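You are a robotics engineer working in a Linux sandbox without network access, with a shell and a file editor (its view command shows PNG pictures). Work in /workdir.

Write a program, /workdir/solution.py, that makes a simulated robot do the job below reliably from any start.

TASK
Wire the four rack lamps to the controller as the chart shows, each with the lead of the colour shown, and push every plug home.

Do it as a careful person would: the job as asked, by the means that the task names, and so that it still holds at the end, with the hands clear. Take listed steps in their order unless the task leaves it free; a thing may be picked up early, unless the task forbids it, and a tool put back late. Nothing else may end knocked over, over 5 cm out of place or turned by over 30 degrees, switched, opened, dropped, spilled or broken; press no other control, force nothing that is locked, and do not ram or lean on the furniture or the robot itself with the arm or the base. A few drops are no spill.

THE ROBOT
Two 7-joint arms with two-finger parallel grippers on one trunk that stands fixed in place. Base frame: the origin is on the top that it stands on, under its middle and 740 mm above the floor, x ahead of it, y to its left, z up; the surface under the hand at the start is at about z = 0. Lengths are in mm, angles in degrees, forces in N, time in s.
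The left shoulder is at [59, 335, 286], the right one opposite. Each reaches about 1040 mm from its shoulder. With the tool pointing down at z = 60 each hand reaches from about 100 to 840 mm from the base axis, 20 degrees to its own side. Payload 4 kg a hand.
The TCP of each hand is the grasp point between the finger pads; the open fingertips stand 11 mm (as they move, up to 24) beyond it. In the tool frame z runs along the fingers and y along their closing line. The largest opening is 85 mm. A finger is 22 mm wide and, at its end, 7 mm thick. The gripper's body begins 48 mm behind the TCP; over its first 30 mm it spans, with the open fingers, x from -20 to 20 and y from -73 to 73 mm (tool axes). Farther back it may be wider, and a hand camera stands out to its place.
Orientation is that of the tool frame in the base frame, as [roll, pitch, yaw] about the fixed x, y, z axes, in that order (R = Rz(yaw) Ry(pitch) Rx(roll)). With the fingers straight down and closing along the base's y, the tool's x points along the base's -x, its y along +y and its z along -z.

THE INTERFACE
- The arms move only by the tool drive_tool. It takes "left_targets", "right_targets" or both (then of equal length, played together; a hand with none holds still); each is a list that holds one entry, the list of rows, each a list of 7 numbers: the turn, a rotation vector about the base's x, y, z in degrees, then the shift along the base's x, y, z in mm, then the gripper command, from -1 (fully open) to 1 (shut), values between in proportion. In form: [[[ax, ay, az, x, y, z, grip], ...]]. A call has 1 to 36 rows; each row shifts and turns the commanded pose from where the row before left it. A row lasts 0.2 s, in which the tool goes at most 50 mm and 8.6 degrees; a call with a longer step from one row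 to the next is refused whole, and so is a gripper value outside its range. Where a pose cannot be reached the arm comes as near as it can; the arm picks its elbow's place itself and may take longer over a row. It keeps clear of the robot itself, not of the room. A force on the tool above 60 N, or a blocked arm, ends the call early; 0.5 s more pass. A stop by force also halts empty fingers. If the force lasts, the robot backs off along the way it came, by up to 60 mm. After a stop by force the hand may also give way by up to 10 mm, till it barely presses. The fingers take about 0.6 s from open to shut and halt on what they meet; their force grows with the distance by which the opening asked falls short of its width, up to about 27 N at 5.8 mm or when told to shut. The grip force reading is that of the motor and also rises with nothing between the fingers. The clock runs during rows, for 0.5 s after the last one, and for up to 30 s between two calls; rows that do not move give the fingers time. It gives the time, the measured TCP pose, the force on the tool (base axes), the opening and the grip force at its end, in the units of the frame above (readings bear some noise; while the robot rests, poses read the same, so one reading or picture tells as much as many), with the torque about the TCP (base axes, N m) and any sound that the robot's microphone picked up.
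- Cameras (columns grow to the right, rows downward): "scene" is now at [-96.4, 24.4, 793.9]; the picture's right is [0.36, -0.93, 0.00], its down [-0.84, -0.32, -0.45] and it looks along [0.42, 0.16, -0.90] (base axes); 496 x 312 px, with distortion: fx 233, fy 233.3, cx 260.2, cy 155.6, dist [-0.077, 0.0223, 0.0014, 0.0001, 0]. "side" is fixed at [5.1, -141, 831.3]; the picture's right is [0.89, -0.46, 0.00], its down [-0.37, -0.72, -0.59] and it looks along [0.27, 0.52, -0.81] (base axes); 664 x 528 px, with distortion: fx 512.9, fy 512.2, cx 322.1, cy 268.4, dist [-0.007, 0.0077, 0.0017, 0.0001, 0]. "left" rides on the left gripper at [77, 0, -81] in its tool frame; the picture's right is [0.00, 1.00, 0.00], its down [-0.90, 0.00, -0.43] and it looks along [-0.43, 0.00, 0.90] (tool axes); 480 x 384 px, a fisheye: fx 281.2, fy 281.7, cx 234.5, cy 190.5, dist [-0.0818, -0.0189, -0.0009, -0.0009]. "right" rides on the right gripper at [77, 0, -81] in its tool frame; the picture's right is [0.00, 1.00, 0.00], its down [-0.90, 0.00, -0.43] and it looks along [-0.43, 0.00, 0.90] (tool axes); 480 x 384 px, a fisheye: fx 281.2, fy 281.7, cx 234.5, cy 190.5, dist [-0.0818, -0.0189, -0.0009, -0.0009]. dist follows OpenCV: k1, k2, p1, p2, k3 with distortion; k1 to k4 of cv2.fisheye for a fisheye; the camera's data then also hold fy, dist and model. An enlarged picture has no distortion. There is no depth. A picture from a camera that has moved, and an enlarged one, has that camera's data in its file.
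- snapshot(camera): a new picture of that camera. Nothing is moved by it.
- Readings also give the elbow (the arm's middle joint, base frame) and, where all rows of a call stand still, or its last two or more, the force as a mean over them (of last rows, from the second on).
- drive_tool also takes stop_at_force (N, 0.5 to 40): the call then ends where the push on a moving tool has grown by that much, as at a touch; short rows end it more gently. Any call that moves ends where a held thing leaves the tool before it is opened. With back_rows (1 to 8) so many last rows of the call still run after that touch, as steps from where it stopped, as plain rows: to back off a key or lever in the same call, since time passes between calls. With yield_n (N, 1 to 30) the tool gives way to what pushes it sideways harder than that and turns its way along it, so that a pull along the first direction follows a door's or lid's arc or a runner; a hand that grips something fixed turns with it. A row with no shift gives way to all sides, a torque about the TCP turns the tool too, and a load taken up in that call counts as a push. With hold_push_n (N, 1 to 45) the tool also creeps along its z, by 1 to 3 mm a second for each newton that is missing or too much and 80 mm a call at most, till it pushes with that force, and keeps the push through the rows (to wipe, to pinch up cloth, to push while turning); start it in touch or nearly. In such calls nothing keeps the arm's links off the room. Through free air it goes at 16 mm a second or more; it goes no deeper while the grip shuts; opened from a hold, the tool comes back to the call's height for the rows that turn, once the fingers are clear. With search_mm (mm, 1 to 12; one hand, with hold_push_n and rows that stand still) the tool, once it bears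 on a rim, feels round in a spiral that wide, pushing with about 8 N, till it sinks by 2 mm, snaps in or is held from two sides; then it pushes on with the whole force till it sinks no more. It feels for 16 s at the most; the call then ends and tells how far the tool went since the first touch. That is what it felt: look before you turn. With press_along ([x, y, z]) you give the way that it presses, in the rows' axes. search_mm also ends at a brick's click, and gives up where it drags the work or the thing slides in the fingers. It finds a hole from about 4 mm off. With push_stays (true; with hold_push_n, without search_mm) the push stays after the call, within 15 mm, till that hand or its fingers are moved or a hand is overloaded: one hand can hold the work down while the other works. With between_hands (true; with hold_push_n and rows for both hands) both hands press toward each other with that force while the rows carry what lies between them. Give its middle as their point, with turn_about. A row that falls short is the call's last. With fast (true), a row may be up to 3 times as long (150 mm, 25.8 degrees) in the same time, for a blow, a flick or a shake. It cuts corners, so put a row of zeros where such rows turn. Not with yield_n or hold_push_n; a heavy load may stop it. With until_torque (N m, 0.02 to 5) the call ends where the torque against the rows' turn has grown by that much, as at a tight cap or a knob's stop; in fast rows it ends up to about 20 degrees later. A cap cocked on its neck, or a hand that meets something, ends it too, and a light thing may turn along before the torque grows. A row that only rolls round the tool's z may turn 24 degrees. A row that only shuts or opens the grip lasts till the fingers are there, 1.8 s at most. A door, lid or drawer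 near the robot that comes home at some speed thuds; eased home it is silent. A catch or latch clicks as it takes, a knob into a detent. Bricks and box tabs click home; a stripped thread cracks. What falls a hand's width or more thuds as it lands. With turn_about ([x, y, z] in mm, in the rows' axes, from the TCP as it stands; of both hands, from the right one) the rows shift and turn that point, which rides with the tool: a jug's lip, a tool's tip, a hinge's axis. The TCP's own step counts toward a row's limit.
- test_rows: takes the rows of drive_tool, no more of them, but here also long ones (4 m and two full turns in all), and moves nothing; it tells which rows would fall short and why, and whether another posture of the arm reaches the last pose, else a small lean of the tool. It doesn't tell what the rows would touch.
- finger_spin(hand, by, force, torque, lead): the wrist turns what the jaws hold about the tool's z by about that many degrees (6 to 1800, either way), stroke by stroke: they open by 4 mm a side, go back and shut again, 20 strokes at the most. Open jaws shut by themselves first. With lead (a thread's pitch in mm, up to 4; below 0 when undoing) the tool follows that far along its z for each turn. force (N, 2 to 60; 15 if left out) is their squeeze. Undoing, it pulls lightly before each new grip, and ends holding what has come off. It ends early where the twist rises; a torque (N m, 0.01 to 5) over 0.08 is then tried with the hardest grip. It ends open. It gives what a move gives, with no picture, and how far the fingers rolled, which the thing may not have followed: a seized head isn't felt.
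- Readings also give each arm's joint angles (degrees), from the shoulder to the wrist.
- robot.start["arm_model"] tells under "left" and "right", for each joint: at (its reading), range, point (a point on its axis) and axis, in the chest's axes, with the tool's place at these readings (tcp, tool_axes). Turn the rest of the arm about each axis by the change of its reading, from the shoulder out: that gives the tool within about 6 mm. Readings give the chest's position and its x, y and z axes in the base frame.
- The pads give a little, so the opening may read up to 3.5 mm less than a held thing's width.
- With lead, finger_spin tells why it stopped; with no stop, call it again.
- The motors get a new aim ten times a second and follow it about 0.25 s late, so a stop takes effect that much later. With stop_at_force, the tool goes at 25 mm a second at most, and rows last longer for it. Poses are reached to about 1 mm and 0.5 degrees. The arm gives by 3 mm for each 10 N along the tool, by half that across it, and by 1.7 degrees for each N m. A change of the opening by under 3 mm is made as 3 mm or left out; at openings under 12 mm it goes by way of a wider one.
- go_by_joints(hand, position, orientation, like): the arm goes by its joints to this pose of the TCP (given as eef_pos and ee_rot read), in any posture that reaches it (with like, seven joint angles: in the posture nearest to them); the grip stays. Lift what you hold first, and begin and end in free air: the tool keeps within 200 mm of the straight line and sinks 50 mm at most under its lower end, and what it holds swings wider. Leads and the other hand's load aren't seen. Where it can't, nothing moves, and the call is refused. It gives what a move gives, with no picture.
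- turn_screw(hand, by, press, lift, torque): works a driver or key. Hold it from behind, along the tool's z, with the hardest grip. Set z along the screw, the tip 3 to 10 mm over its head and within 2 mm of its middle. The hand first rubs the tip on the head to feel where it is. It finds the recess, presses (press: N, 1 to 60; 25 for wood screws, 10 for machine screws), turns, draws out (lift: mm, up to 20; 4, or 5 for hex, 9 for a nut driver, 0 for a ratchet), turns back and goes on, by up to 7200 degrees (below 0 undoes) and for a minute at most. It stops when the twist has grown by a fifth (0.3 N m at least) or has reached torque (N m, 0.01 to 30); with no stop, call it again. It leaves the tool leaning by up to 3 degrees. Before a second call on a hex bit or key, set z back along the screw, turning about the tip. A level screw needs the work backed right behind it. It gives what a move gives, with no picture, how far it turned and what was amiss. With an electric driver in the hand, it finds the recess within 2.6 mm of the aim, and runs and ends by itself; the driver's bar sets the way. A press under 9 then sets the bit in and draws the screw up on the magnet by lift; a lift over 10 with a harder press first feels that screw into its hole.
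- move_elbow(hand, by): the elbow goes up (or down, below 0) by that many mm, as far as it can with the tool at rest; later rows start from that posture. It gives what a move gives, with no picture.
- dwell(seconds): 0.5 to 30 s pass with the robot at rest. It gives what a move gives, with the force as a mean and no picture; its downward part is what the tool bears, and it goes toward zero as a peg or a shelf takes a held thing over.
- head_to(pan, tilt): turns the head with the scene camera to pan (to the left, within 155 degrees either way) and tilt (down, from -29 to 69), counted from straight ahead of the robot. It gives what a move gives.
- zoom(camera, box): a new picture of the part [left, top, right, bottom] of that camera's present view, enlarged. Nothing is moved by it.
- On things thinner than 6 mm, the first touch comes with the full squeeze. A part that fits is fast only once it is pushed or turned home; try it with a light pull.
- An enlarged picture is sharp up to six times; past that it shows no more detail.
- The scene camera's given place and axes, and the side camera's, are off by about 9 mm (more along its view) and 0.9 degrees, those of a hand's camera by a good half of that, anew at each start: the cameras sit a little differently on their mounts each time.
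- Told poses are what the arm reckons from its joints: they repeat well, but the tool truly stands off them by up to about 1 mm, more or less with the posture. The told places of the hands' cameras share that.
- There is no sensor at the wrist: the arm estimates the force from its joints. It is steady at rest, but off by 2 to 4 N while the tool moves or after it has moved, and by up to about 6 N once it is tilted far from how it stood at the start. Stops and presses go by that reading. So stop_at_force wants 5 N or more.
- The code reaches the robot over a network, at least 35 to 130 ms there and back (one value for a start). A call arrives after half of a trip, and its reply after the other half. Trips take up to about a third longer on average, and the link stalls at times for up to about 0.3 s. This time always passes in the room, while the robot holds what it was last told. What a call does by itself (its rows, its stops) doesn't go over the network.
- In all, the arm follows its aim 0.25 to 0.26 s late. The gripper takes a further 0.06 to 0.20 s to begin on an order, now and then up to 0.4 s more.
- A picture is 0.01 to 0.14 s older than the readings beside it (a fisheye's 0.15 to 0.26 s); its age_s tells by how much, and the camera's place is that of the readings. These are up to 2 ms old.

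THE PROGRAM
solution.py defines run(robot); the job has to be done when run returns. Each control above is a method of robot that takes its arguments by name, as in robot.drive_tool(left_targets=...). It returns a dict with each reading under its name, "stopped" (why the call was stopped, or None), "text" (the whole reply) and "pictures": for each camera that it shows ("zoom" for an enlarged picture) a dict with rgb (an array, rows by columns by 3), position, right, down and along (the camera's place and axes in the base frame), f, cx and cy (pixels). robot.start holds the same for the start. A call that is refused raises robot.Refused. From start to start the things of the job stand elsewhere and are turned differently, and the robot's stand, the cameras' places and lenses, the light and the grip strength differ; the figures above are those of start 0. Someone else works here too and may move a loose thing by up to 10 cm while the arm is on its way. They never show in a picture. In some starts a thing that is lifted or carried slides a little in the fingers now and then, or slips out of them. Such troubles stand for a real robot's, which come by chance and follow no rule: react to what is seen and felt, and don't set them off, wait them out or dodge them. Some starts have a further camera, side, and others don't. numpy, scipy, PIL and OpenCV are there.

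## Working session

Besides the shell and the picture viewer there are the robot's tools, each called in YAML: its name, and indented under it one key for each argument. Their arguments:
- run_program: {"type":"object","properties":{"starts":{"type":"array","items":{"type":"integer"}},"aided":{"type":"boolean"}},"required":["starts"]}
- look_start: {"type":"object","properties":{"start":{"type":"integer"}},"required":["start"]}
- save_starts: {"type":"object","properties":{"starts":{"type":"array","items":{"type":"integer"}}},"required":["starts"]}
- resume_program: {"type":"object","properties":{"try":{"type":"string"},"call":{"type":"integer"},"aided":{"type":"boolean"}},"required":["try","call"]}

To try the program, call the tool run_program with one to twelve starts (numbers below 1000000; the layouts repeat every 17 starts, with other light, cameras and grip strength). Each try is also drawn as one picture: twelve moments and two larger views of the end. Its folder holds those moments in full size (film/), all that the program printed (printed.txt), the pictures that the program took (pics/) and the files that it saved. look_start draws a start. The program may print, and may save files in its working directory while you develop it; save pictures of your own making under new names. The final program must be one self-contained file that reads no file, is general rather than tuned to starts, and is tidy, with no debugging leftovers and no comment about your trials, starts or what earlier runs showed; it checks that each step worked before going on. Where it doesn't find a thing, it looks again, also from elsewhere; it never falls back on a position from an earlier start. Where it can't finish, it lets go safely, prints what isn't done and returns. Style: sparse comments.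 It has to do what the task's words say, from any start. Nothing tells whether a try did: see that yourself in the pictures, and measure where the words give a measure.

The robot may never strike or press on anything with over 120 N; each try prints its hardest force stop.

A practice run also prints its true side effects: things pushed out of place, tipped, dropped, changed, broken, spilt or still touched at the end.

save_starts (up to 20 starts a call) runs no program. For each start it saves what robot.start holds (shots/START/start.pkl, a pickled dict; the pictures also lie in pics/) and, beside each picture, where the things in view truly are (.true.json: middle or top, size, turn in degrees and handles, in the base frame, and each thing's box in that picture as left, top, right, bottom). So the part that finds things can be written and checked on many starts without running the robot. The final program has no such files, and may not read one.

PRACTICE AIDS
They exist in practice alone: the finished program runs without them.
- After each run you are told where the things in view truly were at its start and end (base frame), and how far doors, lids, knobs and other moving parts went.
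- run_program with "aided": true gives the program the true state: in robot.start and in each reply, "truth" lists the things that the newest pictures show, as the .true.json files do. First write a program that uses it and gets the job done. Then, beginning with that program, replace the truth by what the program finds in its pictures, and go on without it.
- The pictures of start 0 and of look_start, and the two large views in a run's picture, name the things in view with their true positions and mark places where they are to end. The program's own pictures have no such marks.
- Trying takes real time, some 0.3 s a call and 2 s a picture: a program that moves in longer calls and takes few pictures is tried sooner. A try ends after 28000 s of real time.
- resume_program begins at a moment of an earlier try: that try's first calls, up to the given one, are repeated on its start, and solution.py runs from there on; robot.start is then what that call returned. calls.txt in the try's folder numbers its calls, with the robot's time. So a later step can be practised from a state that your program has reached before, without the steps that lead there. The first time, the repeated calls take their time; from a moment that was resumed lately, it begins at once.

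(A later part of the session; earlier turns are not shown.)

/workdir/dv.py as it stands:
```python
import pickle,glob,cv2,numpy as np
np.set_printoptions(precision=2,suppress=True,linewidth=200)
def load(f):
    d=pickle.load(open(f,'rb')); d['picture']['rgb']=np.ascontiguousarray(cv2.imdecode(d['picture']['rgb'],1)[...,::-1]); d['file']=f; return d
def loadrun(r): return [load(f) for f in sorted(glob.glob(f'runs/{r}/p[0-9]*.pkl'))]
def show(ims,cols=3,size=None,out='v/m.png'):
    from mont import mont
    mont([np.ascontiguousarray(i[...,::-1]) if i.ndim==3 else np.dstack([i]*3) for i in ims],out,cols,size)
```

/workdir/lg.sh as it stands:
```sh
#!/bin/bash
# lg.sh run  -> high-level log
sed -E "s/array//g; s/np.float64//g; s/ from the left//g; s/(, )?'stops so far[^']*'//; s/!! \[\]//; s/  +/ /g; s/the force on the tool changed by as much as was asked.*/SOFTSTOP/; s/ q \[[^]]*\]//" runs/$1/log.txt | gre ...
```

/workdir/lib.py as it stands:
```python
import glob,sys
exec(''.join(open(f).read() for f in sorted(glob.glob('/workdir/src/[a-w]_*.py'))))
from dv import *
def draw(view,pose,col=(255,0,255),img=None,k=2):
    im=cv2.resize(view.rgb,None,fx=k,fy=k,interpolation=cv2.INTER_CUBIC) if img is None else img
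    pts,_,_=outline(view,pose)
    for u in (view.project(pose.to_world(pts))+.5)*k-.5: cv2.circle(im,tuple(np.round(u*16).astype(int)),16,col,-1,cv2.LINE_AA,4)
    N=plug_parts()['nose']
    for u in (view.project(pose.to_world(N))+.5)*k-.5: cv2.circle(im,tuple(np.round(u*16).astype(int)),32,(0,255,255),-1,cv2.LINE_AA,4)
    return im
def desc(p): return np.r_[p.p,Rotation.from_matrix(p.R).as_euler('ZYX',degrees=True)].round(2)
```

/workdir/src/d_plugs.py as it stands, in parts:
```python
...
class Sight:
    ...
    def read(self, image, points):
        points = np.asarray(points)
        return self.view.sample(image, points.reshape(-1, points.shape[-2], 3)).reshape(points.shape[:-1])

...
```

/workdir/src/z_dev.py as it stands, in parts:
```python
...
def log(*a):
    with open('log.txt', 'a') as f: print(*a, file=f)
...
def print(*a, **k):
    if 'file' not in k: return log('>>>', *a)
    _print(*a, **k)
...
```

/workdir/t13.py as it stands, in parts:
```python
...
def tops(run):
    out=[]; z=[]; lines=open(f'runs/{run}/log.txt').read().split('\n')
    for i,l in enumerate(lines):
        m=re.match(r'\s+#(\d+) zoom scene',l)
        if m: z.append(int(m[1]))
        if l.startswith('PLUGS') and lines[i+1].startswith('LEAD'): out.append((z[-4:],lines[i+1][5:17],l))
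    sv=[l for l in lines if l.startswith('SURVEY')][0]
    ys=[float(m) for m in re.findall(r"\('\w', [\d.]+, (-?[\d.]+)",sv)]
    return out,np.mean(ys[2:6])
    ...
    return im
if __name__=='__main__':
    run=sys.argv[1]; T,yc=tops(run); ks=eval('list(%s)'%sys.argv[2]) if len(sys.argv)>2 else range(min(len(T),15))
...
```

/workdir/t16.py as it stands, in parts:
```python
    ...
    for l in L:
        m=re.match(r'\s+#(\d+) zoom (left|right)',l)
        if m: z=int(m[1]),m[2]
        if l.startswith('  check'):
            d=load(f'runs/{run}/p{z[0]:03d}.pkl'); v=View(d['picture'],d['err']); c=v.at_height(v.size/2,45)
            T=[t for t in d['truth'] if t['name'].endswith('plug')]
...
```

View /workdir/v/m.png

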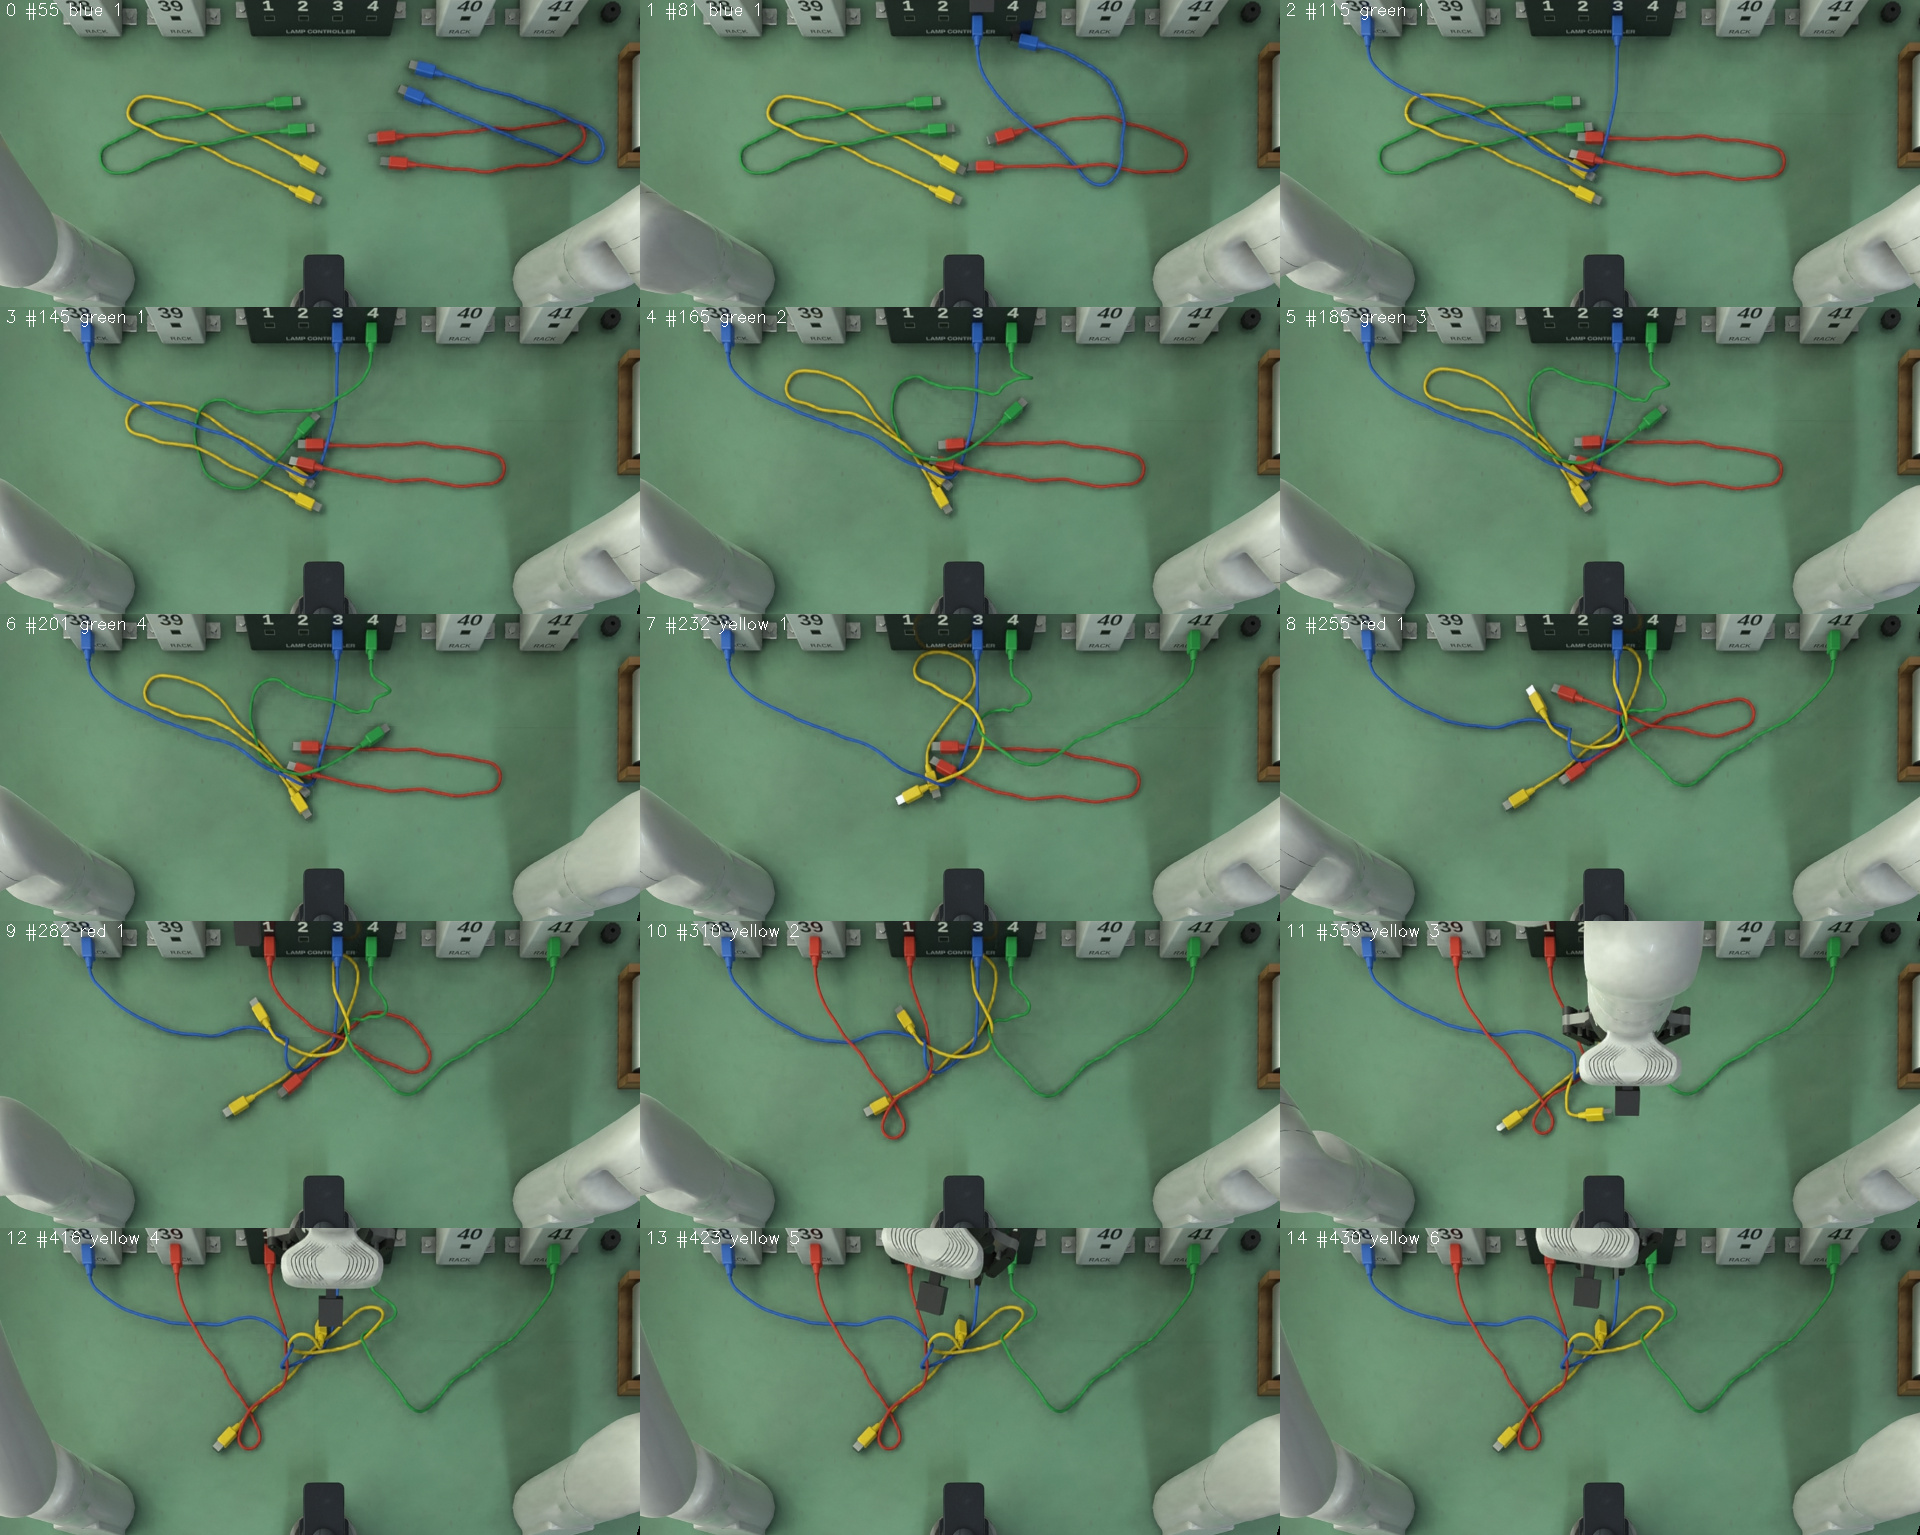

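```bash
cd /workdir && ./lg.sh 012_start0 170 | grep -v "grip gap\|^ held" | awk '!(/^PLUGS/ && prev ~ /^PLUGS/){print} {prev=$0}' | head -130;  python3 t13.py 012_start0 'range(15)'
```

```text
SURVEY [('b', 421.6, 635.7, 45.1), ('r', 422.0, 511.1, 45.1), ('r', 422.8, 377.5, 45.1), ('y', 422.7, 329.5, 45.1), ('b', 422.6, 281.5, 45.1), ('g', 422.5, 233.5, 45.1), 
PLUGS [('r', 273, 133, 56, 0.9), ('r', 239, 157, 56, 0.88), ('y', 269, 308, -104, 0.92), ('y', 228, 316, -104, 0.9), ('b', 373, 280, 104, 0.92), ('b', 331, 271, 104, 0.92
LEAD green 1
PLAN green port 4 left cost 2.2 0.8 behind 0.0 held [-5. 0. 20.] open 31 [346. 428. 27. 86. 6. 180.] 
 #86 dr l t=163 [399.2, 232.7, 64.5] [180, 6, 180] F [-10.7, -0.8, 4.4] g 14.7 !! ['heard: snap']
 check port 4 [-0.7 -0.2 0. 0.3 -0.3 -0.1] 0.99
PLUGS [('r', 273, 133, 56, 0.9), ('r', 239, 157, 56, 0.88), ('y', 270, 307, -96, 0.9), ('y', 228, 316, -104, 0.9), ('b', 331, 272, 104, 0.92), ('b', 373, 280, 104, 0.91),
LEAD green 1
>>> Trying again: the left hand finds no way.
PLUGS [('y', 297, 580, 56, 0.52), ('y', 323, 506, 72, 0.46), ('b', 373, 280, 104, 0.91), ('g', 305, 405, -72, 0.92)]
LEAD green 2
PLAN green lamp 4 left cost 10.7 3.7 behind 0.0 held [-5. 0. 26.] open 31 [301. 416. 31. 108. 12. 180.] 
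PLAN green lamp 4 left cost 7.0 3.7 behind 0.0 held [-5. 0. 26.] open 31 [299. 415. 31. 111. 12. 180.] 
 #124 dr l t=245 [396.5, -26.0, 69.1] [180, 12, 180] F [-7.8, 0.9, 1.4] g 14.7 !! ['heard: snap']
 check lamp 4 [ 1.2 -0.9 -0.1 0.3 -0.1 0.3] 1.0
PLUGS [('r', 273, 132, 56, 0.9), ('r', 239, 157, 56, 0.88), ('y', 283, 265, -96, 0.92), ('y', 233, 223, -80, 0.85), ('b', 373, 280, 104, 0.91), ('b', 331, 272, 104, 0.86)
LEAD blue 1
PLAN blue port 3 left cost 4.4 3.6 behind 0.0 held [-5. 0. 24.] open 31 [330. 264. 30. -79. 6. 180.] 
 #149 dr l t=290 [401.0, 281.1, 69.5] [-180, 5, 180] F [-9.5, -2.2, -1.3] g 14.7 !! ['heard: snap']
 check port 3 [-1.1 -0.1 0. 0.3 0.2 0. ] 0.96
PLUGS [('r', 239, 157, 56, 0.91), ('r', 273, 134, 56, 0.9), ('y', 283, 265, -96, 0.92), ('y', 238, 218, -80, 0.9), ('b', 374, 281, 96, 0.9)]
LEAD blue 1
PLAN blue move right cost 13.0 5.9 behind 98.0 held [ 0. 0. 22.] open 20 [370. 184. 24. 80. 0. 180.] [326. 184. 64.]
PLAN blue move right cost 7.8 5.3 behind 98.0 held [ 0. 0. 22.] open 20 [366. 185. 24. 80. 0. 180.] [326. 184. 64.]
PLUGS [('r', 229, 168, 40, 0.91), ('r', 273, 133, 56, 0.9), ('y', 283, 265, -96, 0.92), ('y', 238, 218, -80, 0.9), ('b', 410, 211, 64, 0.89)]
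LEAD blue 2
PLAN blue lamp 1 left cost 6.7 1.5 behind 0.0 held [-13. 0. 22.] open 31 [ 399. 194. 27. -115. 10. -180.] 
PLAN blue lamp 1 left cost 4.3 2.5 behind 0.0 held [-13. 0. 26.] open 24 [ 399. 194. 31. -115. 9. -180.] 
 #197 dr l t=427 [306.0, 600.9, 37.5] [-180, 11, 180] F [0.5, 1.0, 1.5] g 14.7 !! ["stopped in row 14 (left hand): SOFTSTOP
>>> Trying again: the blue plug has slid in the fingers.
PLUGS [('r', 274, 133, 56, 0.9), ('r', 251, 180, 48, 0.85), ('y', 284, 270, -96, 0.86), ('y', 238, 218, -80, 0.85), ('b', 308, 546, 72, 0.94)]
LEAD blue 3
PLAN blue lamp 1 left cost 2.6 0.8 behind 0.0 held [-5. 0. 20.] open 31 [ 304. 539. 27. -109. 6. -180.] 
 #218 dr l t=463 [402.2, 635.3, 65.7] [-180, 6, -180] F [-6.6, -0.3, -1.9] g 14.7 !! ['heard: snap']
 check lamp 1 [ 0.8 -1.2 -0.1 2.8 0.4 -0.3] 1.0
PLUGS [('r', 251, 180, 48, 0.85), ('r', 274, 133, 56, 0.84), ('y', 283, 265, -96, 0.91), ('y', 241, 219, -80, 0.89)]
LEAD yellow 1
PLAN yellow port 2 left cost 7.8 4.4 behind 0.0 held [ 0. 0. 23.] open 31 [ 284. 268. 32. 83. 4. -173.] 
 #248 dr l t=522 [406.9, 328.6, 67.2] [-180, 6, -180] F [-5.6, 1.0, -2.1] g 15.2 !! ['heard: snap']
 check port 2 [ 0.1 -0.7 0.1 0.3 0.2 -0.1] 0.98
PLUGS [('r', 274, 133, 56, 0.93), ('r', 249, 178, 48, 0.85), ('y', 243, 223, -64, 0.84)]
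LEAD yellow 1
PLAN yellow move right cost 16.4 5.3 behind 0.0 held [ 0. 0. 23.] open 31 [244. 221. 30. 116. -5. 180.] [310. 200. -64.]
>>> Trying again: the yellow lead cannot be taken anywhere.
PLUGS [('r', 274, 133, 56, 0.94), ('r', 249, 178, 48, 0.86), ('y', 243, 223, -64, 0.84)]
LEAD yellow 2
PLAN yellow move right cost 16.4 5.3 behind 0.0 held [ 0. 0. 23.] open 31 [244. 221. 30. 116. -5. 180.] [310. 200. -64.]
>>> Trying again: the yellow lead cannot be taken anywhere.
PLUGS [('r', 274, 133, 56, 0.93), ('r', 249, 178, 48, 0.86), ('y', 243, 223, -64, 0.84)]
LEAD yellow 3
PLAN yellow move right cost 16.4 5.3 behind 0.0 held [ 0. 0. 23.] open 31 [244. 221. 30. 116. -5. 180.] [310. 200. -64.]
>>> Trying again: the yellow lead cannot be taken anywhere.
PLUGS [('r', 274, 133, 56, 0.93), ('r', 248, 179, 56, 0.85), ('y', 243, 223, -64, 0.84)]
LEAD yellow 4
PLAN yellow move right cost 16.4 5.3 behind 0.0 held [ 0. 0. 23.] open 31 [244. 221. 30. 116. -5. 180.] [310. 200. -64.]
>>> Trying again: the yellow lead cannot be taken anywhere.
PLUGS [('r', 274, 133, 56, 0.93), ('r', 249, 178, 48, 0.86), ('y', 243, 223, -64, 0.84)]
LEAD red 1
PLAN red move left cost 6.5 0.0 behind 0.0 held [-5. 0. 22.] open 31 [ 269. 126. 28. -124. 12. -180.] [278. 40. 56.]
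PLAN red move left cost 2.7 0.8 behind 0.0 held [-5. 0. 20.] open 31 [ 268. 128. 27. -124. 6. -180.] [278. 40. 56.]
PLUGS [('r', 308, 46, 40, 0.93), ('r', 248, 178, 56, 0.85), ('y', 243, 221, -64, 0.85)]
LEAD red 2
PLAN red move left cost 5.8 0.0 behind 0.0 held [-5. 0. 22.] open 31 [ 301. 40. 28. -140. 12. -180.] [294. -8. 40.]
PLAN red move left cost 1.3 0.0 behind 0.0 held [-5. 0. 22.] open 31 [ 299. 42. 28. -140. 12. -180.] [294. -8. 40.]
PLUGS [('r', 326, -7, 24, 0.92), ('r', 248, 177, 56, 0.85), ('y', 242, 221, -64, 0.83)]
LEAD red 3
PLAN red move left cost 6.3 0.0 behind 0.0 held [-5. 0. 22.] open 31 [ 317. -11. 28. -156. 12. -180.] [262. 8. 24.]
PLAN red port 1 left cost 3.7 0.8 behind 0.0 held [-5. 0. 20.] open 31 [ 317. -8. 27. -156. 6. -180.] 
PLAN red port 1 left cost 1.8 0.8 behind 0.0 held [-5. 0. 20.] open 31 [ 317. -8. 27. -156. 6. 180.] 
 #369 dr l t=729 [400.6, 377.4, 66.0] [180, 4, 180] F [-8.5, -0.8, 1.1] g 14.7 !! ['heard: snap']
 check port 1 [-0.4 -0. 0. 0.2 0.4 0. ] 0.96
PLUGS [('r', 293, 174, -72, 0.67), ('y', 278, 233, -56, 0.75)]
LEAD red 1
PLAN red lamp 2 left cost 11.7 6.6 behind 0.0 held [ 0. 0. 26.] open 31 [ 295. 178. 32. 109. 6. -173.] 
PLAN red lamp 2 left cost 7.6 6.1 behind 0.0 held [-5. 0. 26.] open 31 [ 295. 186. 32. 122. 6. -173.] 
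 #390 dr l t=767 [327.1, 350.5, 102.4] [180, 0, 152] F [2.9, -7.0, -1.8] g 15.2 !! ["stopped in row 33 (left hand): SOFTSTOP
 #391 dr l t=769 [326.9, 357.9, 101.6] [-180, 0, 153] F [1.1, -10.6, -0.1] g 15.2 !! ["stopped in row 4 (left hand): SOFTSTOP
>>> Trying again: the lead caught on something.
 #393 dr l t=773 [328.0, 361.0, 36.1] [180, 0, 154] F [0.6, -0.5, 1.9] g 15.2 !! ['heard: pop', "stopped in row 3 (left hand): SOFTSTOP
PLUGS [('r', 350, 370, -40, 0.73), ('y', 282, 227, -56, 0.92)]
LEAD red 2
PLAN red move left cost 17.2 7.4 behind 98.0 held [ 0. 0. 22.] open 20 [288. 445. 24. -52. 0. 180.] [326. 456. -75.]
PLAN red move left cost 10.0 4.3 behind 62.0 held [ 0. 0. 21.] open 20 [305. 413. 24. -64. 0. 180.] [326. 456. -64.]
PLAN red move left cost 9.3 4.5 behind 74.0 held [ 0. 0. 22.] open 20 [300. 423. 24. -60. 0. 180.] [326. 456. -75.]
PLUGS [('r', 402, 449, -32, 0.91), ('y', 282, 226, -56, 0.92)]
LEAD red 3
PLAN red lamp 2 left cost 3.5 3.0 behind 0.0 held [-13. 0. 24.] open 20 [383. 457. 28. 152. 12. 180.] 
 #437 dr l t=852 [390.5, 509.9, 66.3] [-180, 12, -180] F [-8.9, -0.1, -1.2] g 14.7 !! ['heard: snap']
 check lamp 2 [-0.2 -0.6 -0.1 0.2 0.4 0. ] 1.0
PLUGS [('y', 282, 226, -56, 0.91)]
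LEAD yellow 5
PLAN yellow move right cost 11.9 4.8 behind 0.0 held [-5. 0. 23.] open 31 [281. 228. 30. 124. -5. 180.] [326. 264. -56.]
PLAN yellow lamp 3 right cost 5.9 2.8 behind 0.0 held [-5. 0. 21.] open 31 [ 275. 231. 30. 120. 1. -180.] 
 #467 dr r t=899 [398.7, 99.9, 66.9] [-180, 4, 180] F [-9.4, 1.3, 1.9] g 14.7 !! ['heard: snap']
 check lamp 3 [-0.3 0.3 0. -0.2 -0.8 -0. ] 1.0
 check lamp 4 [-1.1 0. -0. -0.1 0. 0. ] 0.03
 check lamp 3 [-0.1 0.1 0. -0.2 -1. 0. ] 1.0
 check port 4 [-2.2 1.3 0. -2.5 -0. -0.4] 0.97
 #484 dr r t=923 [376.0, 233.4, 64.7] [-180, 8, -180] F [3.1, -1.8, 1.7] g 14.7 !! ['heard: pop']
 #492 dr r t=933 [397.4, 233.7, 65.0] [-180, 6, 180] F [-9.3, -2.0, 3.1] g 15.2 !! ['heard: snap']
 check port 4 [-2. 0.5 0.1 -0.3 -0.5 -0.3] 0.95
 #500 dr r t=945 [374.6, 233.3, 65.8] [-180, 8, 180] F [3.1, 0.0, 1.8] g 14.7 !! ['heard: pop']
 #507 dr r t=954 [396.9, 233.6, 65.3] [180, 7, 180] F [-10.7, -2.6, 3.3] g 14.7 !! ['heard: snap']
 check port 4 [-1.9 0.3 0. 0.3 -0.4 -0.2] 0.98
 check port 3 [-1.5 0.3 0.1 -0. -0.3 0.1] 0.95
 check port 2 [-0.3 -1.2 0.1 1.6 -0. 0.6] 0.87
 check port 1 [ 0.3 -0.5 0.1 0.2 -0.1 0. ] 0.94
 check lamp 2 [-0.4 -0.9 -0.1 0.4 0. 0.1] 1.0
 check lamp 1 [-0.5 -1.6 -0.1 3.2 0.1 -0.4] 1.0
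PLUGS [('g', 461, -90, -16, 0.85), ('g', 445, -91, -176, 0.63)]
LEAD green 1
PLAN green move right cost 16.0 7.7 behind 146.0 held [ 0. 0. 22.] open 20 [378. 19. 24. -72. 0. 180.] [326. 24. -40.]
PLAN green move right cost 10.6 6.9 behind 146.0 held [ 0. 0. 22.] open 20 [ 374. 17. 24. -68. 0. -180.] [326. 24. -40.]
PLUGS [('g', 344, 58, 24, 0.92), ('g', 331, 50, -136, 0.66)]
LEAD green 2
PLAN green port 4 right cost 7.1 0.0 behind 0.0 held [-5. 0. 22.] open 31 [ 335. 54. 28. -156. 12. -180.] 
PLAN green port 4 right cost 0.9 0.0 behind 0.0 held [-5. 0. 22.] open 31 [ 333. 57. 28. -154. 12. -180.] 
 #568 dr r t=1075 [369.3, 235.9, 72.2] [180, 12, 180] F [0.6, -0.3, 4.0] g 15.2 !! ["stopped in row 2 (right hand): SOFTSTOP
 #569 dr r t=1077 [369.1, 235.4, 71.7] [180, 12, -180] F [-0.7, 0.4, 5.0] g 15.2 !! ["stopped in row 2 (right hand): SOFTSTOP
>>> Trying again: the lead caught on something.
PLUGS [('g', 346, 235, 64, 0.92), ('g', 415, 244, -160, 0.63)]
LEAD green 3
PLAN green port 4 right cost 5.6 0.0 behind 0.0 held [-5. 0. 22.] open 31 [ 342. 226. 28. -116. 12. -180.] 
PLAN green port 4 right cost 1.9 0.8 behind 0.0 held [-5. 0. 21.] open 31 [ 338. 228. 27. -115. 10. -180.] 
 #591 dr r t=1124 [371.4, 234.5, 72.6] [-180, 5, -180] F [1.3, -1.4, 5.8] g 14.7 !! ["stopped in row 25 (right hand): SOFTSTOP
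 #603 dr r t=1147 [380.7, 235.3, 64.4] [180, 0, 180] F [-0.2, -0.6, 6.3] g 15.2 !! [, 'stopped in row 10 (right hand): the arm was blocked (hand on something outside); th
 #607 dr r t=1158 [381.1, 235.7, 64.6] [-180, -1, 180] F [2.3, -1.5, 4.7] g 15.2 !! [, 'stopped in row 10 (right hand): the arm was blocked (hand on something outside); t
 #608 dr r t=1161 [381.3, 235.9, 64.7] [-180, -2, 180] F [1.3, -1.3, 6.5] g 15.2 !! [, 'stopped in row 10 (right hand): the arm was blocked (hand on something outside); t
 #609 dr r t=1164 [381.6, 236.1, 64.7] [180, -3, 179] F [0.5, -2.3, 5.5] g 15.2 !! [, 'stopped in row 10 (right hand): the arm was blocked (hand on something outside); th
 #629 dr r t=1197 [380.9, 235.6, 66.9] [-180, 1, 179] F [1.0, -3.3, 4.0] g 14.7 !! [, 'stopped in row 5 (right hand): the arm was blocked (hand on something outside); the
60
```

View /workdir/v/m.png

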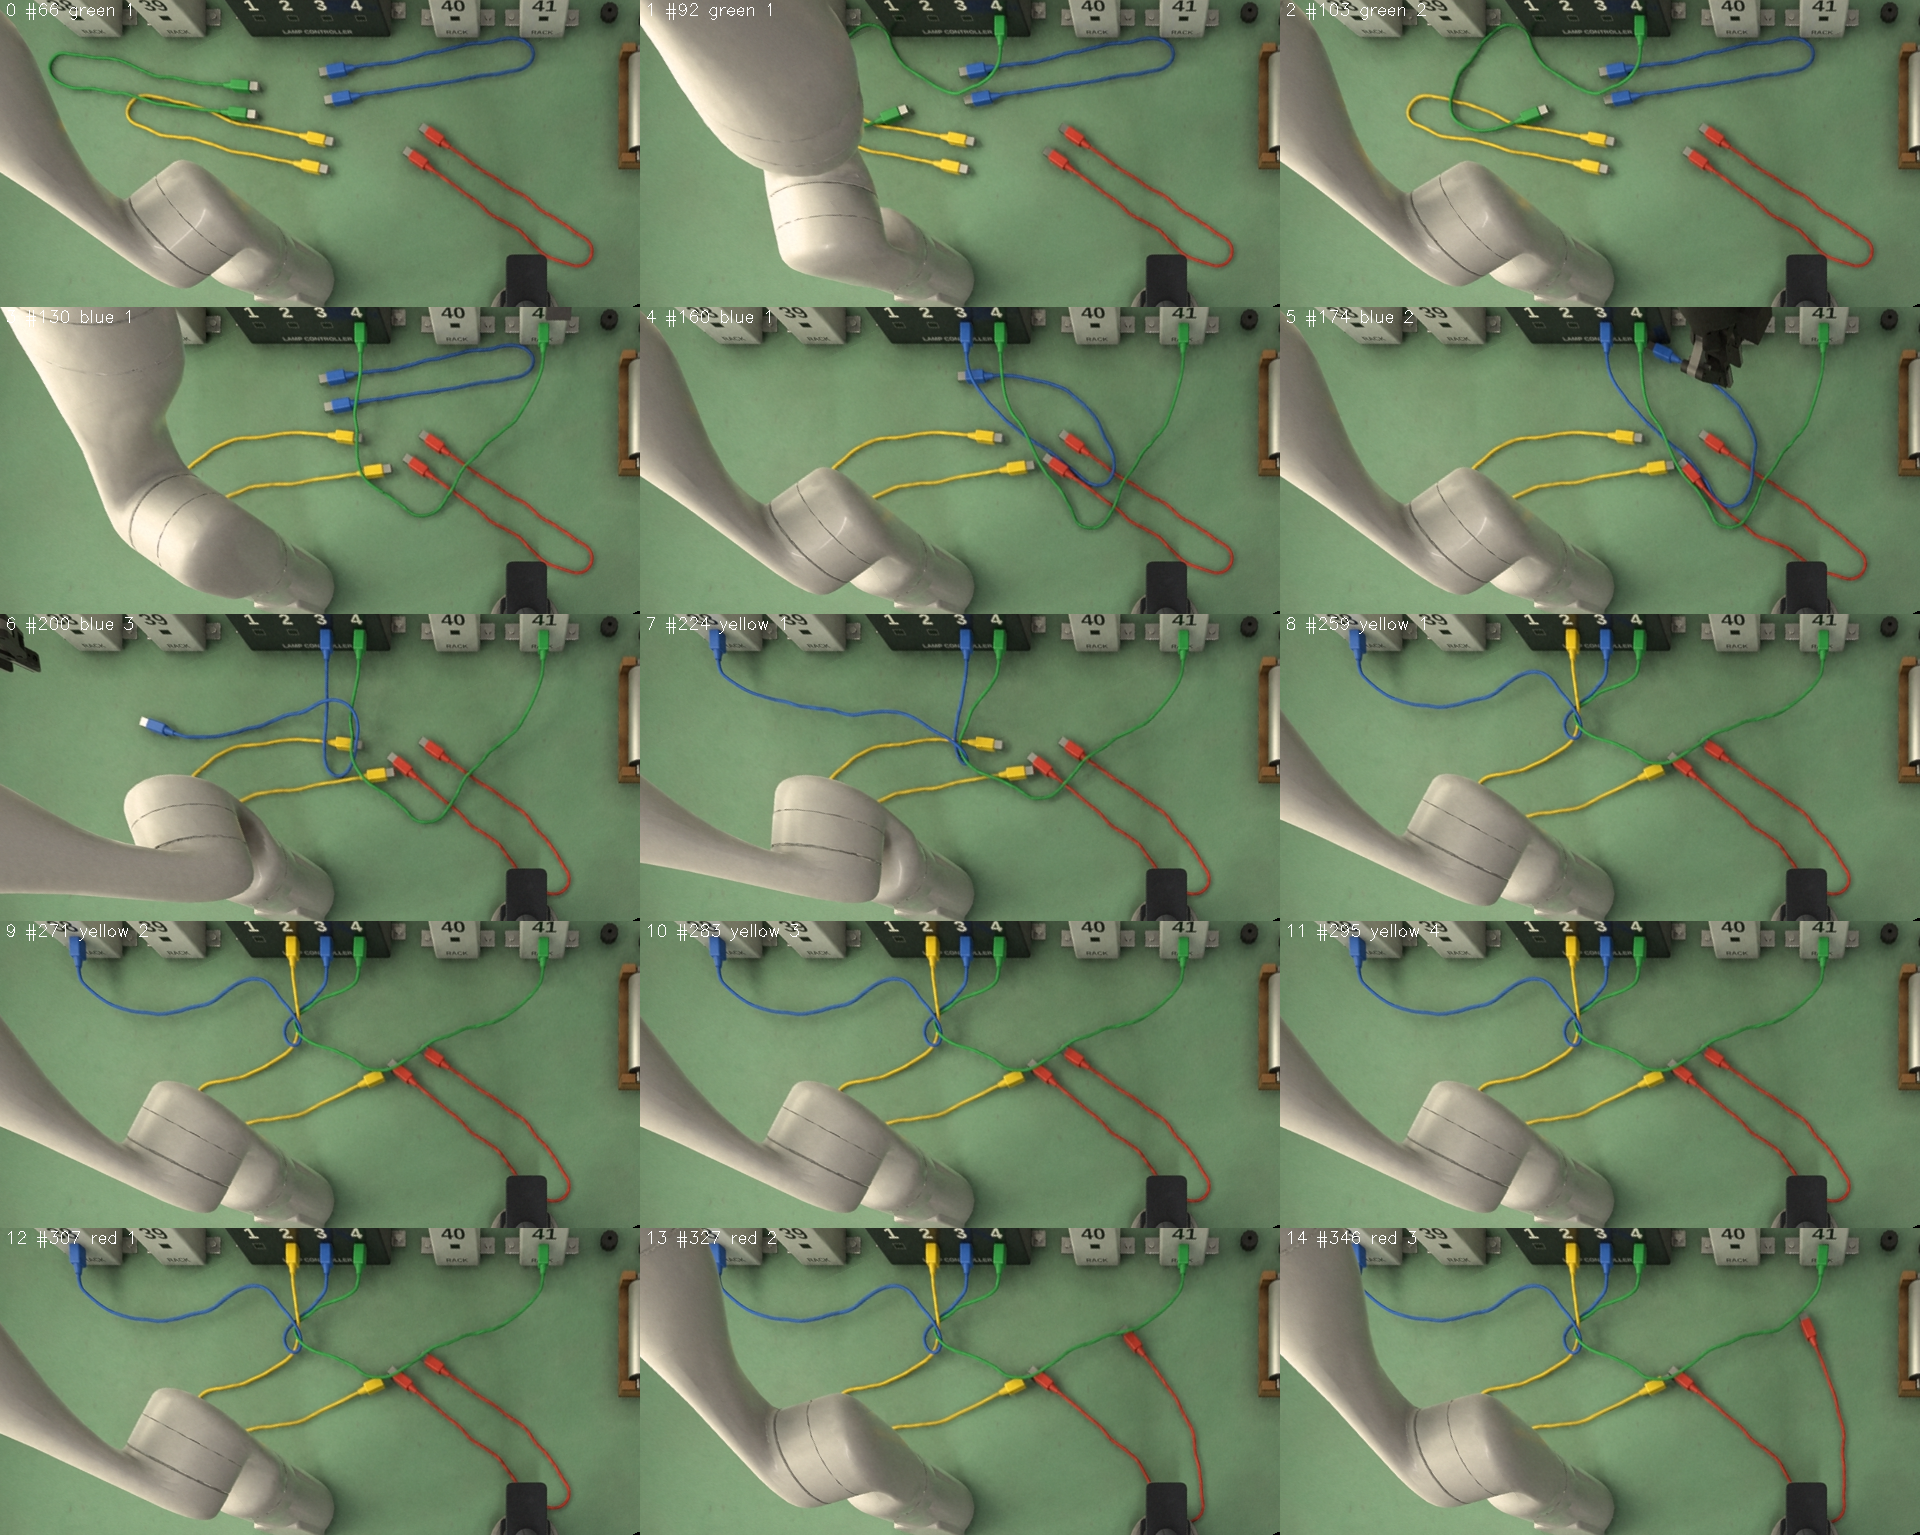

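```bash
cd /workdir && cat > t17.py <<'E'
from lib import *
import re
def events(run,key):
    L=open(f'runs/{run}/log.txt').read().split('\n'); z=None; out=[]
    for l in L:
        m=re.match(r'\s+#(\d+) zoom (left|right)',l)
        if m: z=int(m[1]),m[2]
        if l.startswith(key) and (not out or out[-1][0]!=z): out.append((z,l))
    return out
if __name__=='__main__':
    run=sys.argv[1]; lo,hi=int(sys.argv[2]),int(sys.argv[3]); ims=[]
    E=sorted([e for k in sys.argv[4:] for e in events(run,'  '+k) if lo<=e[0][0]<=hi])
    for z,l in E[:20]:
        d=load(f'runs/{run}/p{z[0]:03d}.pkl'); im=cv2.resize(d['picture']['rgb'],(384,307)); 
        cv2.putText(im,f'{z[0]} '+re.sub(' +',' ',l)[:14]+' '+l[-10:],(5,15),0,.5,(255,255,255),1); ims.append(im)
    show(ims,5)
E
python3 t17.py 012_start8 230 760 locate held
```

```text
(no output)
```

View /workdir/v/m.png

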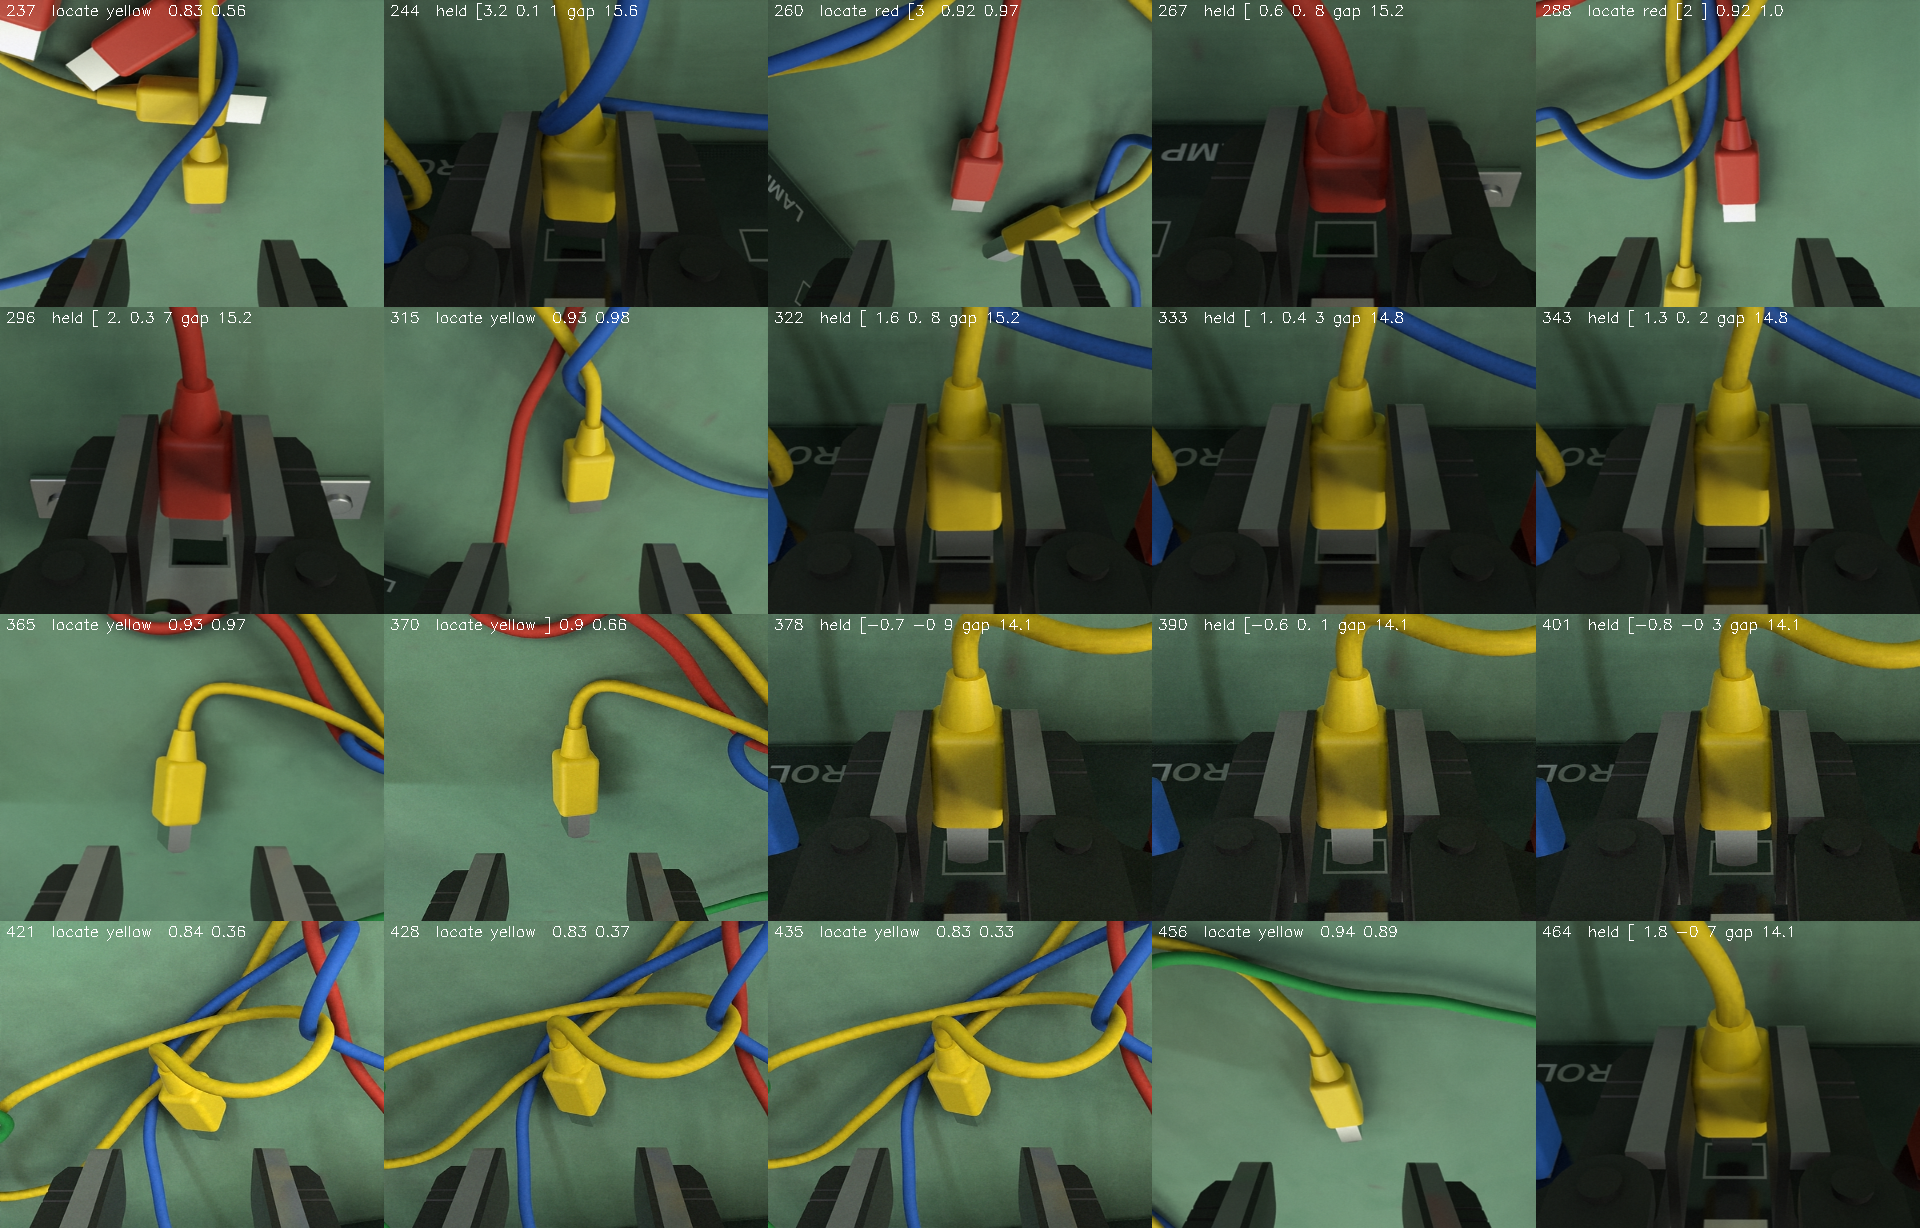

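```bash
cd /workdir && grep -n -A75 "#315 zoom" runs/012_start8/log.txt | sed -E 's/ +/ /g; s/ q \[[^]]*\]//' | cut -c1-150; python3 - <<'E'
from lib import *
for n in (315,322,333,343):
    d=load(f'runs/012_start8/p{n}.pkl'); print(n,[ (t['centre'],t['yaw'],t['tilt'],t['foot_top_z']) for t in d['truth'] if t['name']=='yellow plug'], d['state']['left_eef_pos'], d['state']['left_ee_rot'])
E
```

```text
443: #315 zoom left (480, 480) 608
444- locate yellow [322.6 85.6 11.8 29. 16.4 -12.6] 0.93 0.98
445-PLAN yellow port 2 from the left left cost 3.4 2.0 behind 0.0 held [-5. 0. 20.] open 31 [ 320. 84. 32. -151. -4. -180.] 
446- #316 dr l t=534 [320.8, 85.1, 63.3] [-180, -4, -151] F [0.5, -0.4, 1.5] g 30.8 
447- #317 dr l t=536 [322.4, 85.1, 63.6] [-180, -4, -151] F [-0.1, -0.3, -0.7] g 30.8 
448- #318 dr l t=538 [320.1, 84.5, 31.8] [-180, -4, -151] F [1.9, 0.3, 1.4] g 30.8 
449- #319 dr l t=539 [319.7, 84.3, 31.5] [-180, -4, -151] F [1.5, 0.5, 2.7] g 15.2 
450- grip gap 15.2 31.0 [ 0.2 -0.3 -0.2]
451- #320 dr l t=546 [371.4, 29.1, 63.2] [-180, 12, -180] F [0.6, 1.0, -0.4] g 15.2 
452- #321 dr l t=547 [374.7, 29.4, 63.0] [-180, 12, -180] F [-0.3, -0.7, 0.7] g 15.2 
453- #322 zoom left (480, 480) 735
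454- held [ 1.6 0. 1.7 -0.1 -2.6 0. ] 0.68 gap 15.2
455- mouth False [0. 0. 0.]
456- #323 dr l t=549 [382.1, 29.4, 61.9] [180, 10, -180] F [-0.3, -0.9, -1.0] g 14.8 
457- #324 dr l t=550 [382.2, 28.4, 61.7] [-180, 9, -180] F [1.0, -0.4, 1.3] g 14.8 
458- #325 dr l t=551 [383.9, 29.0, 61.9] [180, 9, 180] F [-7.7, 0.1, 4.2] g 14.8 
459- push -0.8 [-9. 0. 3.] 1 False
460- #326 dr l t=554 [384.1, 29.1, 61.9] [180, 9, 180] F [-5.8, -0.1, 0.6] g 14.8 
461- push -0.6 [-7. 0. -1.] 2 False
462- #327 dr l t=557 [384.2, 29.1, 61.8] [180, 9, 180] F [-8.1, 0.8, 2.7] g 14.8 
463- push -0.5 [-9. 1. 1.] 3 False
464- #328 dr l t=559 [384.2, 29.2, 61.9] [180, 9, 180] F [-4.7, 0.8, 0.4] g 14.8 
465- push -0.5 [-6. 1. -1.] 4 False
466- #329 dr l t=562 [384.5, 29.1, 61.7] [180, 9, 180] F [-10.0, 0.9, 4.5] g 14.8 
467- push -0.2 [-11. 1. 3.] 5 False
468- #330 dr l t=564 [384.2, 29.2, 62.8] [180, 9, 180] F [-4.1, -1.7, -1.9] g 14.8 
469- push -0.5 [-5. -1. -3.] 6 False
470- #331 dr l t=565 [384.2, 29.1, 62.7] [180, 9, 180] F [-2.5, 0.2, -0.1] g 14.8 
471- #332 dr l t=567 [374.6, 29.0, 63.3] [180, 12, 180] F [1.8, -0.4, 1.3] g 14.8 
472- #333 zoom left (480, 480) 736
473- held [ 1. 0.4 1.3 -0.1 -1.4 0. ] 0.73 gap 14.8
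474- mouth False [0. 0. 0.]
475- #334 dr l t=568 [381.9, 28.5, 63.7] [180, 10, -180] F [0.8, 0.0, 0.1] g 14.8 
476- #335 dr l t=570 [384.0, 28.8, 62.7] [180, 10, 180] F [-4.9, 1.6, 0.7] g 14.8 
477- push -0.9 [-6. 2. 1.] 1 False
478- #336 dr l t=572 [384.3, 29.2, 62.8] [180, 10, 180] F [-6.9, 2.3, 1.3] g 14.8 
479- push -0.7 [-8. 2. 1.] 2 False
480- #337 dr l t=575 [384.5, 29.2, 63.0] [180, 10, 180] F [-7.6, -0.5, -1.7] g 14.8 
481- push -0.5 [-8. -1. -2.] 3 False
482- #338 dr l t=578 [384.6, 29.1, 62.8] [180, 10, 180] F [-8.1, 0.6, 3.2] g 14.8 
483- push -0.4 [-9. 1. 3.] 4 False
484- #339 dr l t=580 [384.6, 29.2, 63.0] [180, 10, 180] F [-5.3, 0.7, -2.1] g 14.8 
485- push -0.4 [-6. 1. -2.] 5 False
486- #340 dr l t=583 [384.8, 29.2, 63.0] [180, 10, 180] F [-8.1, 0.8, 2.4] g 14.8 
487- push -0.2 [-9. 1. 2.] 6 False
488- #341 dr l t=583 [384.7, 29.2, 62.9] [180, 10, 180] F [-1.7, -1.1, -2.0] g 14.8 
489- #342 dr l t=585 [374.6, 28.5, 62.6] [180, 12, 180] F [0.3, -0.4, 1.3] g 14.8 
490- #343 zoom left (480, 480) 733
491- held [ 1.3 0.4 0.8 0. -1.7 -0. ] 0.72 gap 14.8
492- mouth False [0. 0. 0.]
493- #344 dr l t=586 [380.7, 28.3, 60.5] [-180, 10, 180] F [-2.6, 1.3, -0.9] g 14.8 
494- #345 dr l t=588 [381.0, 28.2, 60.9] [180, 10, 180] F [-4.5, 1.2, 3.0] g 14.8 
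495- #346 dr l t=589 [381.2, 28.2, 60.8] [180, 10, 180] F [-14.1, 2.0, 5.9] g 14.8 
496- push -3.5 [-10. 1. 3.] 1 False
497- #347 dr l t=592 [384.1, 29.1, 62.2] [180, 10, -180] F [-4.8, 2.2, 3.4] g 14.8 
498- push -0.5 [-0. 1. 0.] 1 False
499- #348 dr l t=595 [384.9, 28.6, 61.1] [180, 10, 180] F [-12.2, 0.9, 4.2] g 14.8 
500- push 0.2 [-8. -0. 1.] 2 False
501- #349 dr l t=597 [385.2, 28.6, 60.8] [180, 10, 180] F [-10.1, 1.7, 3.4] g 14.8 
502- push 0.5 [-6. 0. 0.] 3 False
503- #350 dr l t=600 [385.7, 28.8, 60.6] [180, 10, 180] F [-15.0, 2.0, 4.1] g 14.8 
504- push 0.9 [-11. 1. 1.] 4 False
505- #351 dr l t=602 [385.7, 28.8, 60.5] [180, 10, 180] F [-9.8, -1.7, 0.9] g 14.8 
506- push 0.9 [-5. -3. -2.] 5 False
507- #352 dr l t=605 [385.8, 28.5, 59.9] [180, 10, 180] F [-13.7, 1.7, 1.1] g 14.8 
508- push 1.0 [-9. 0. -2.] 6 False
509- #353 dr l t=606 [385.8, 28.5, 59.7] [180, 10, -180] F [-6.1, 2.4, 1.4] g 14.8 
510- #354 dr l t=608 [353.1, 28.3, 60.2] [180, 10, -180] F [2.1, 0.6, 0.3] g 14.8 
511- #355 dr l t=615 [225.7, -22.2, 93.8] [180, 0, 180] F [2.9, 2.4, 0.6] g 14.8 
512- #356 dr l t=619 [221.9, -22.3, 30.0] [180, 12, 180] F [-0.1, -0.3, 2.9] g 14.8 !! ["stopped in row 14 (left hand): the force on the tool changed 
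513- #357 dr l t=620 [221.8, -22.2, 29.8] [180, 12, 180] F [-0.3, -1.3, 0.4] g 25.8 
514- #358 dr l t=622 [211.5, -22.6, 190.7] [180, 11, -180] F [1.3, 0.2, 0.0] g 25.8 
515->>> Trying again: the yellow plug does not go into port 2 from the left.
516- #359 zoom scene (312, 496) 868
517- #360 zoom scene (312, 496) 857
518- #361 zoom scene (312, 496) 747
315 [([323.0, 86.0, 12.0], -58.0, 73, [-4.0, 27.0]), ([198.0, 125.0, 7.0], 28.0, 90, [0.0, 14.0])] [320.0, 80.0, 95.0] [179.9, 6.0, -148.2]
322 [([390.0, 30.0, 43.0], -90.0, 103, [30.0, 56.0]), ([198.0, 126.0, 7.0], 35.0, 90, [0.0, 14.0])] [374.7, 29.4, 63.0] [-180.0, 11.9, -179.9]
333 [([389.0, 29.0, 43.0], -90.0, 101, [31.0, 55.0]), ([197.0, 128.0, 7.0], 34.0, 90, [0.0, 14.0])] [374.6, 29.0, 63.3] [179.9, 11.6, 179.9]
343 [([389.0, 29.0, 42.0], -90.0, 99, [31.0, 53.0]), ([197.0, 129.0, 7.0], 34.0, 90, [0.0, 14.0])] [374.6, 28.5, 62.6] [179.8, 12.0, 179.7]
```

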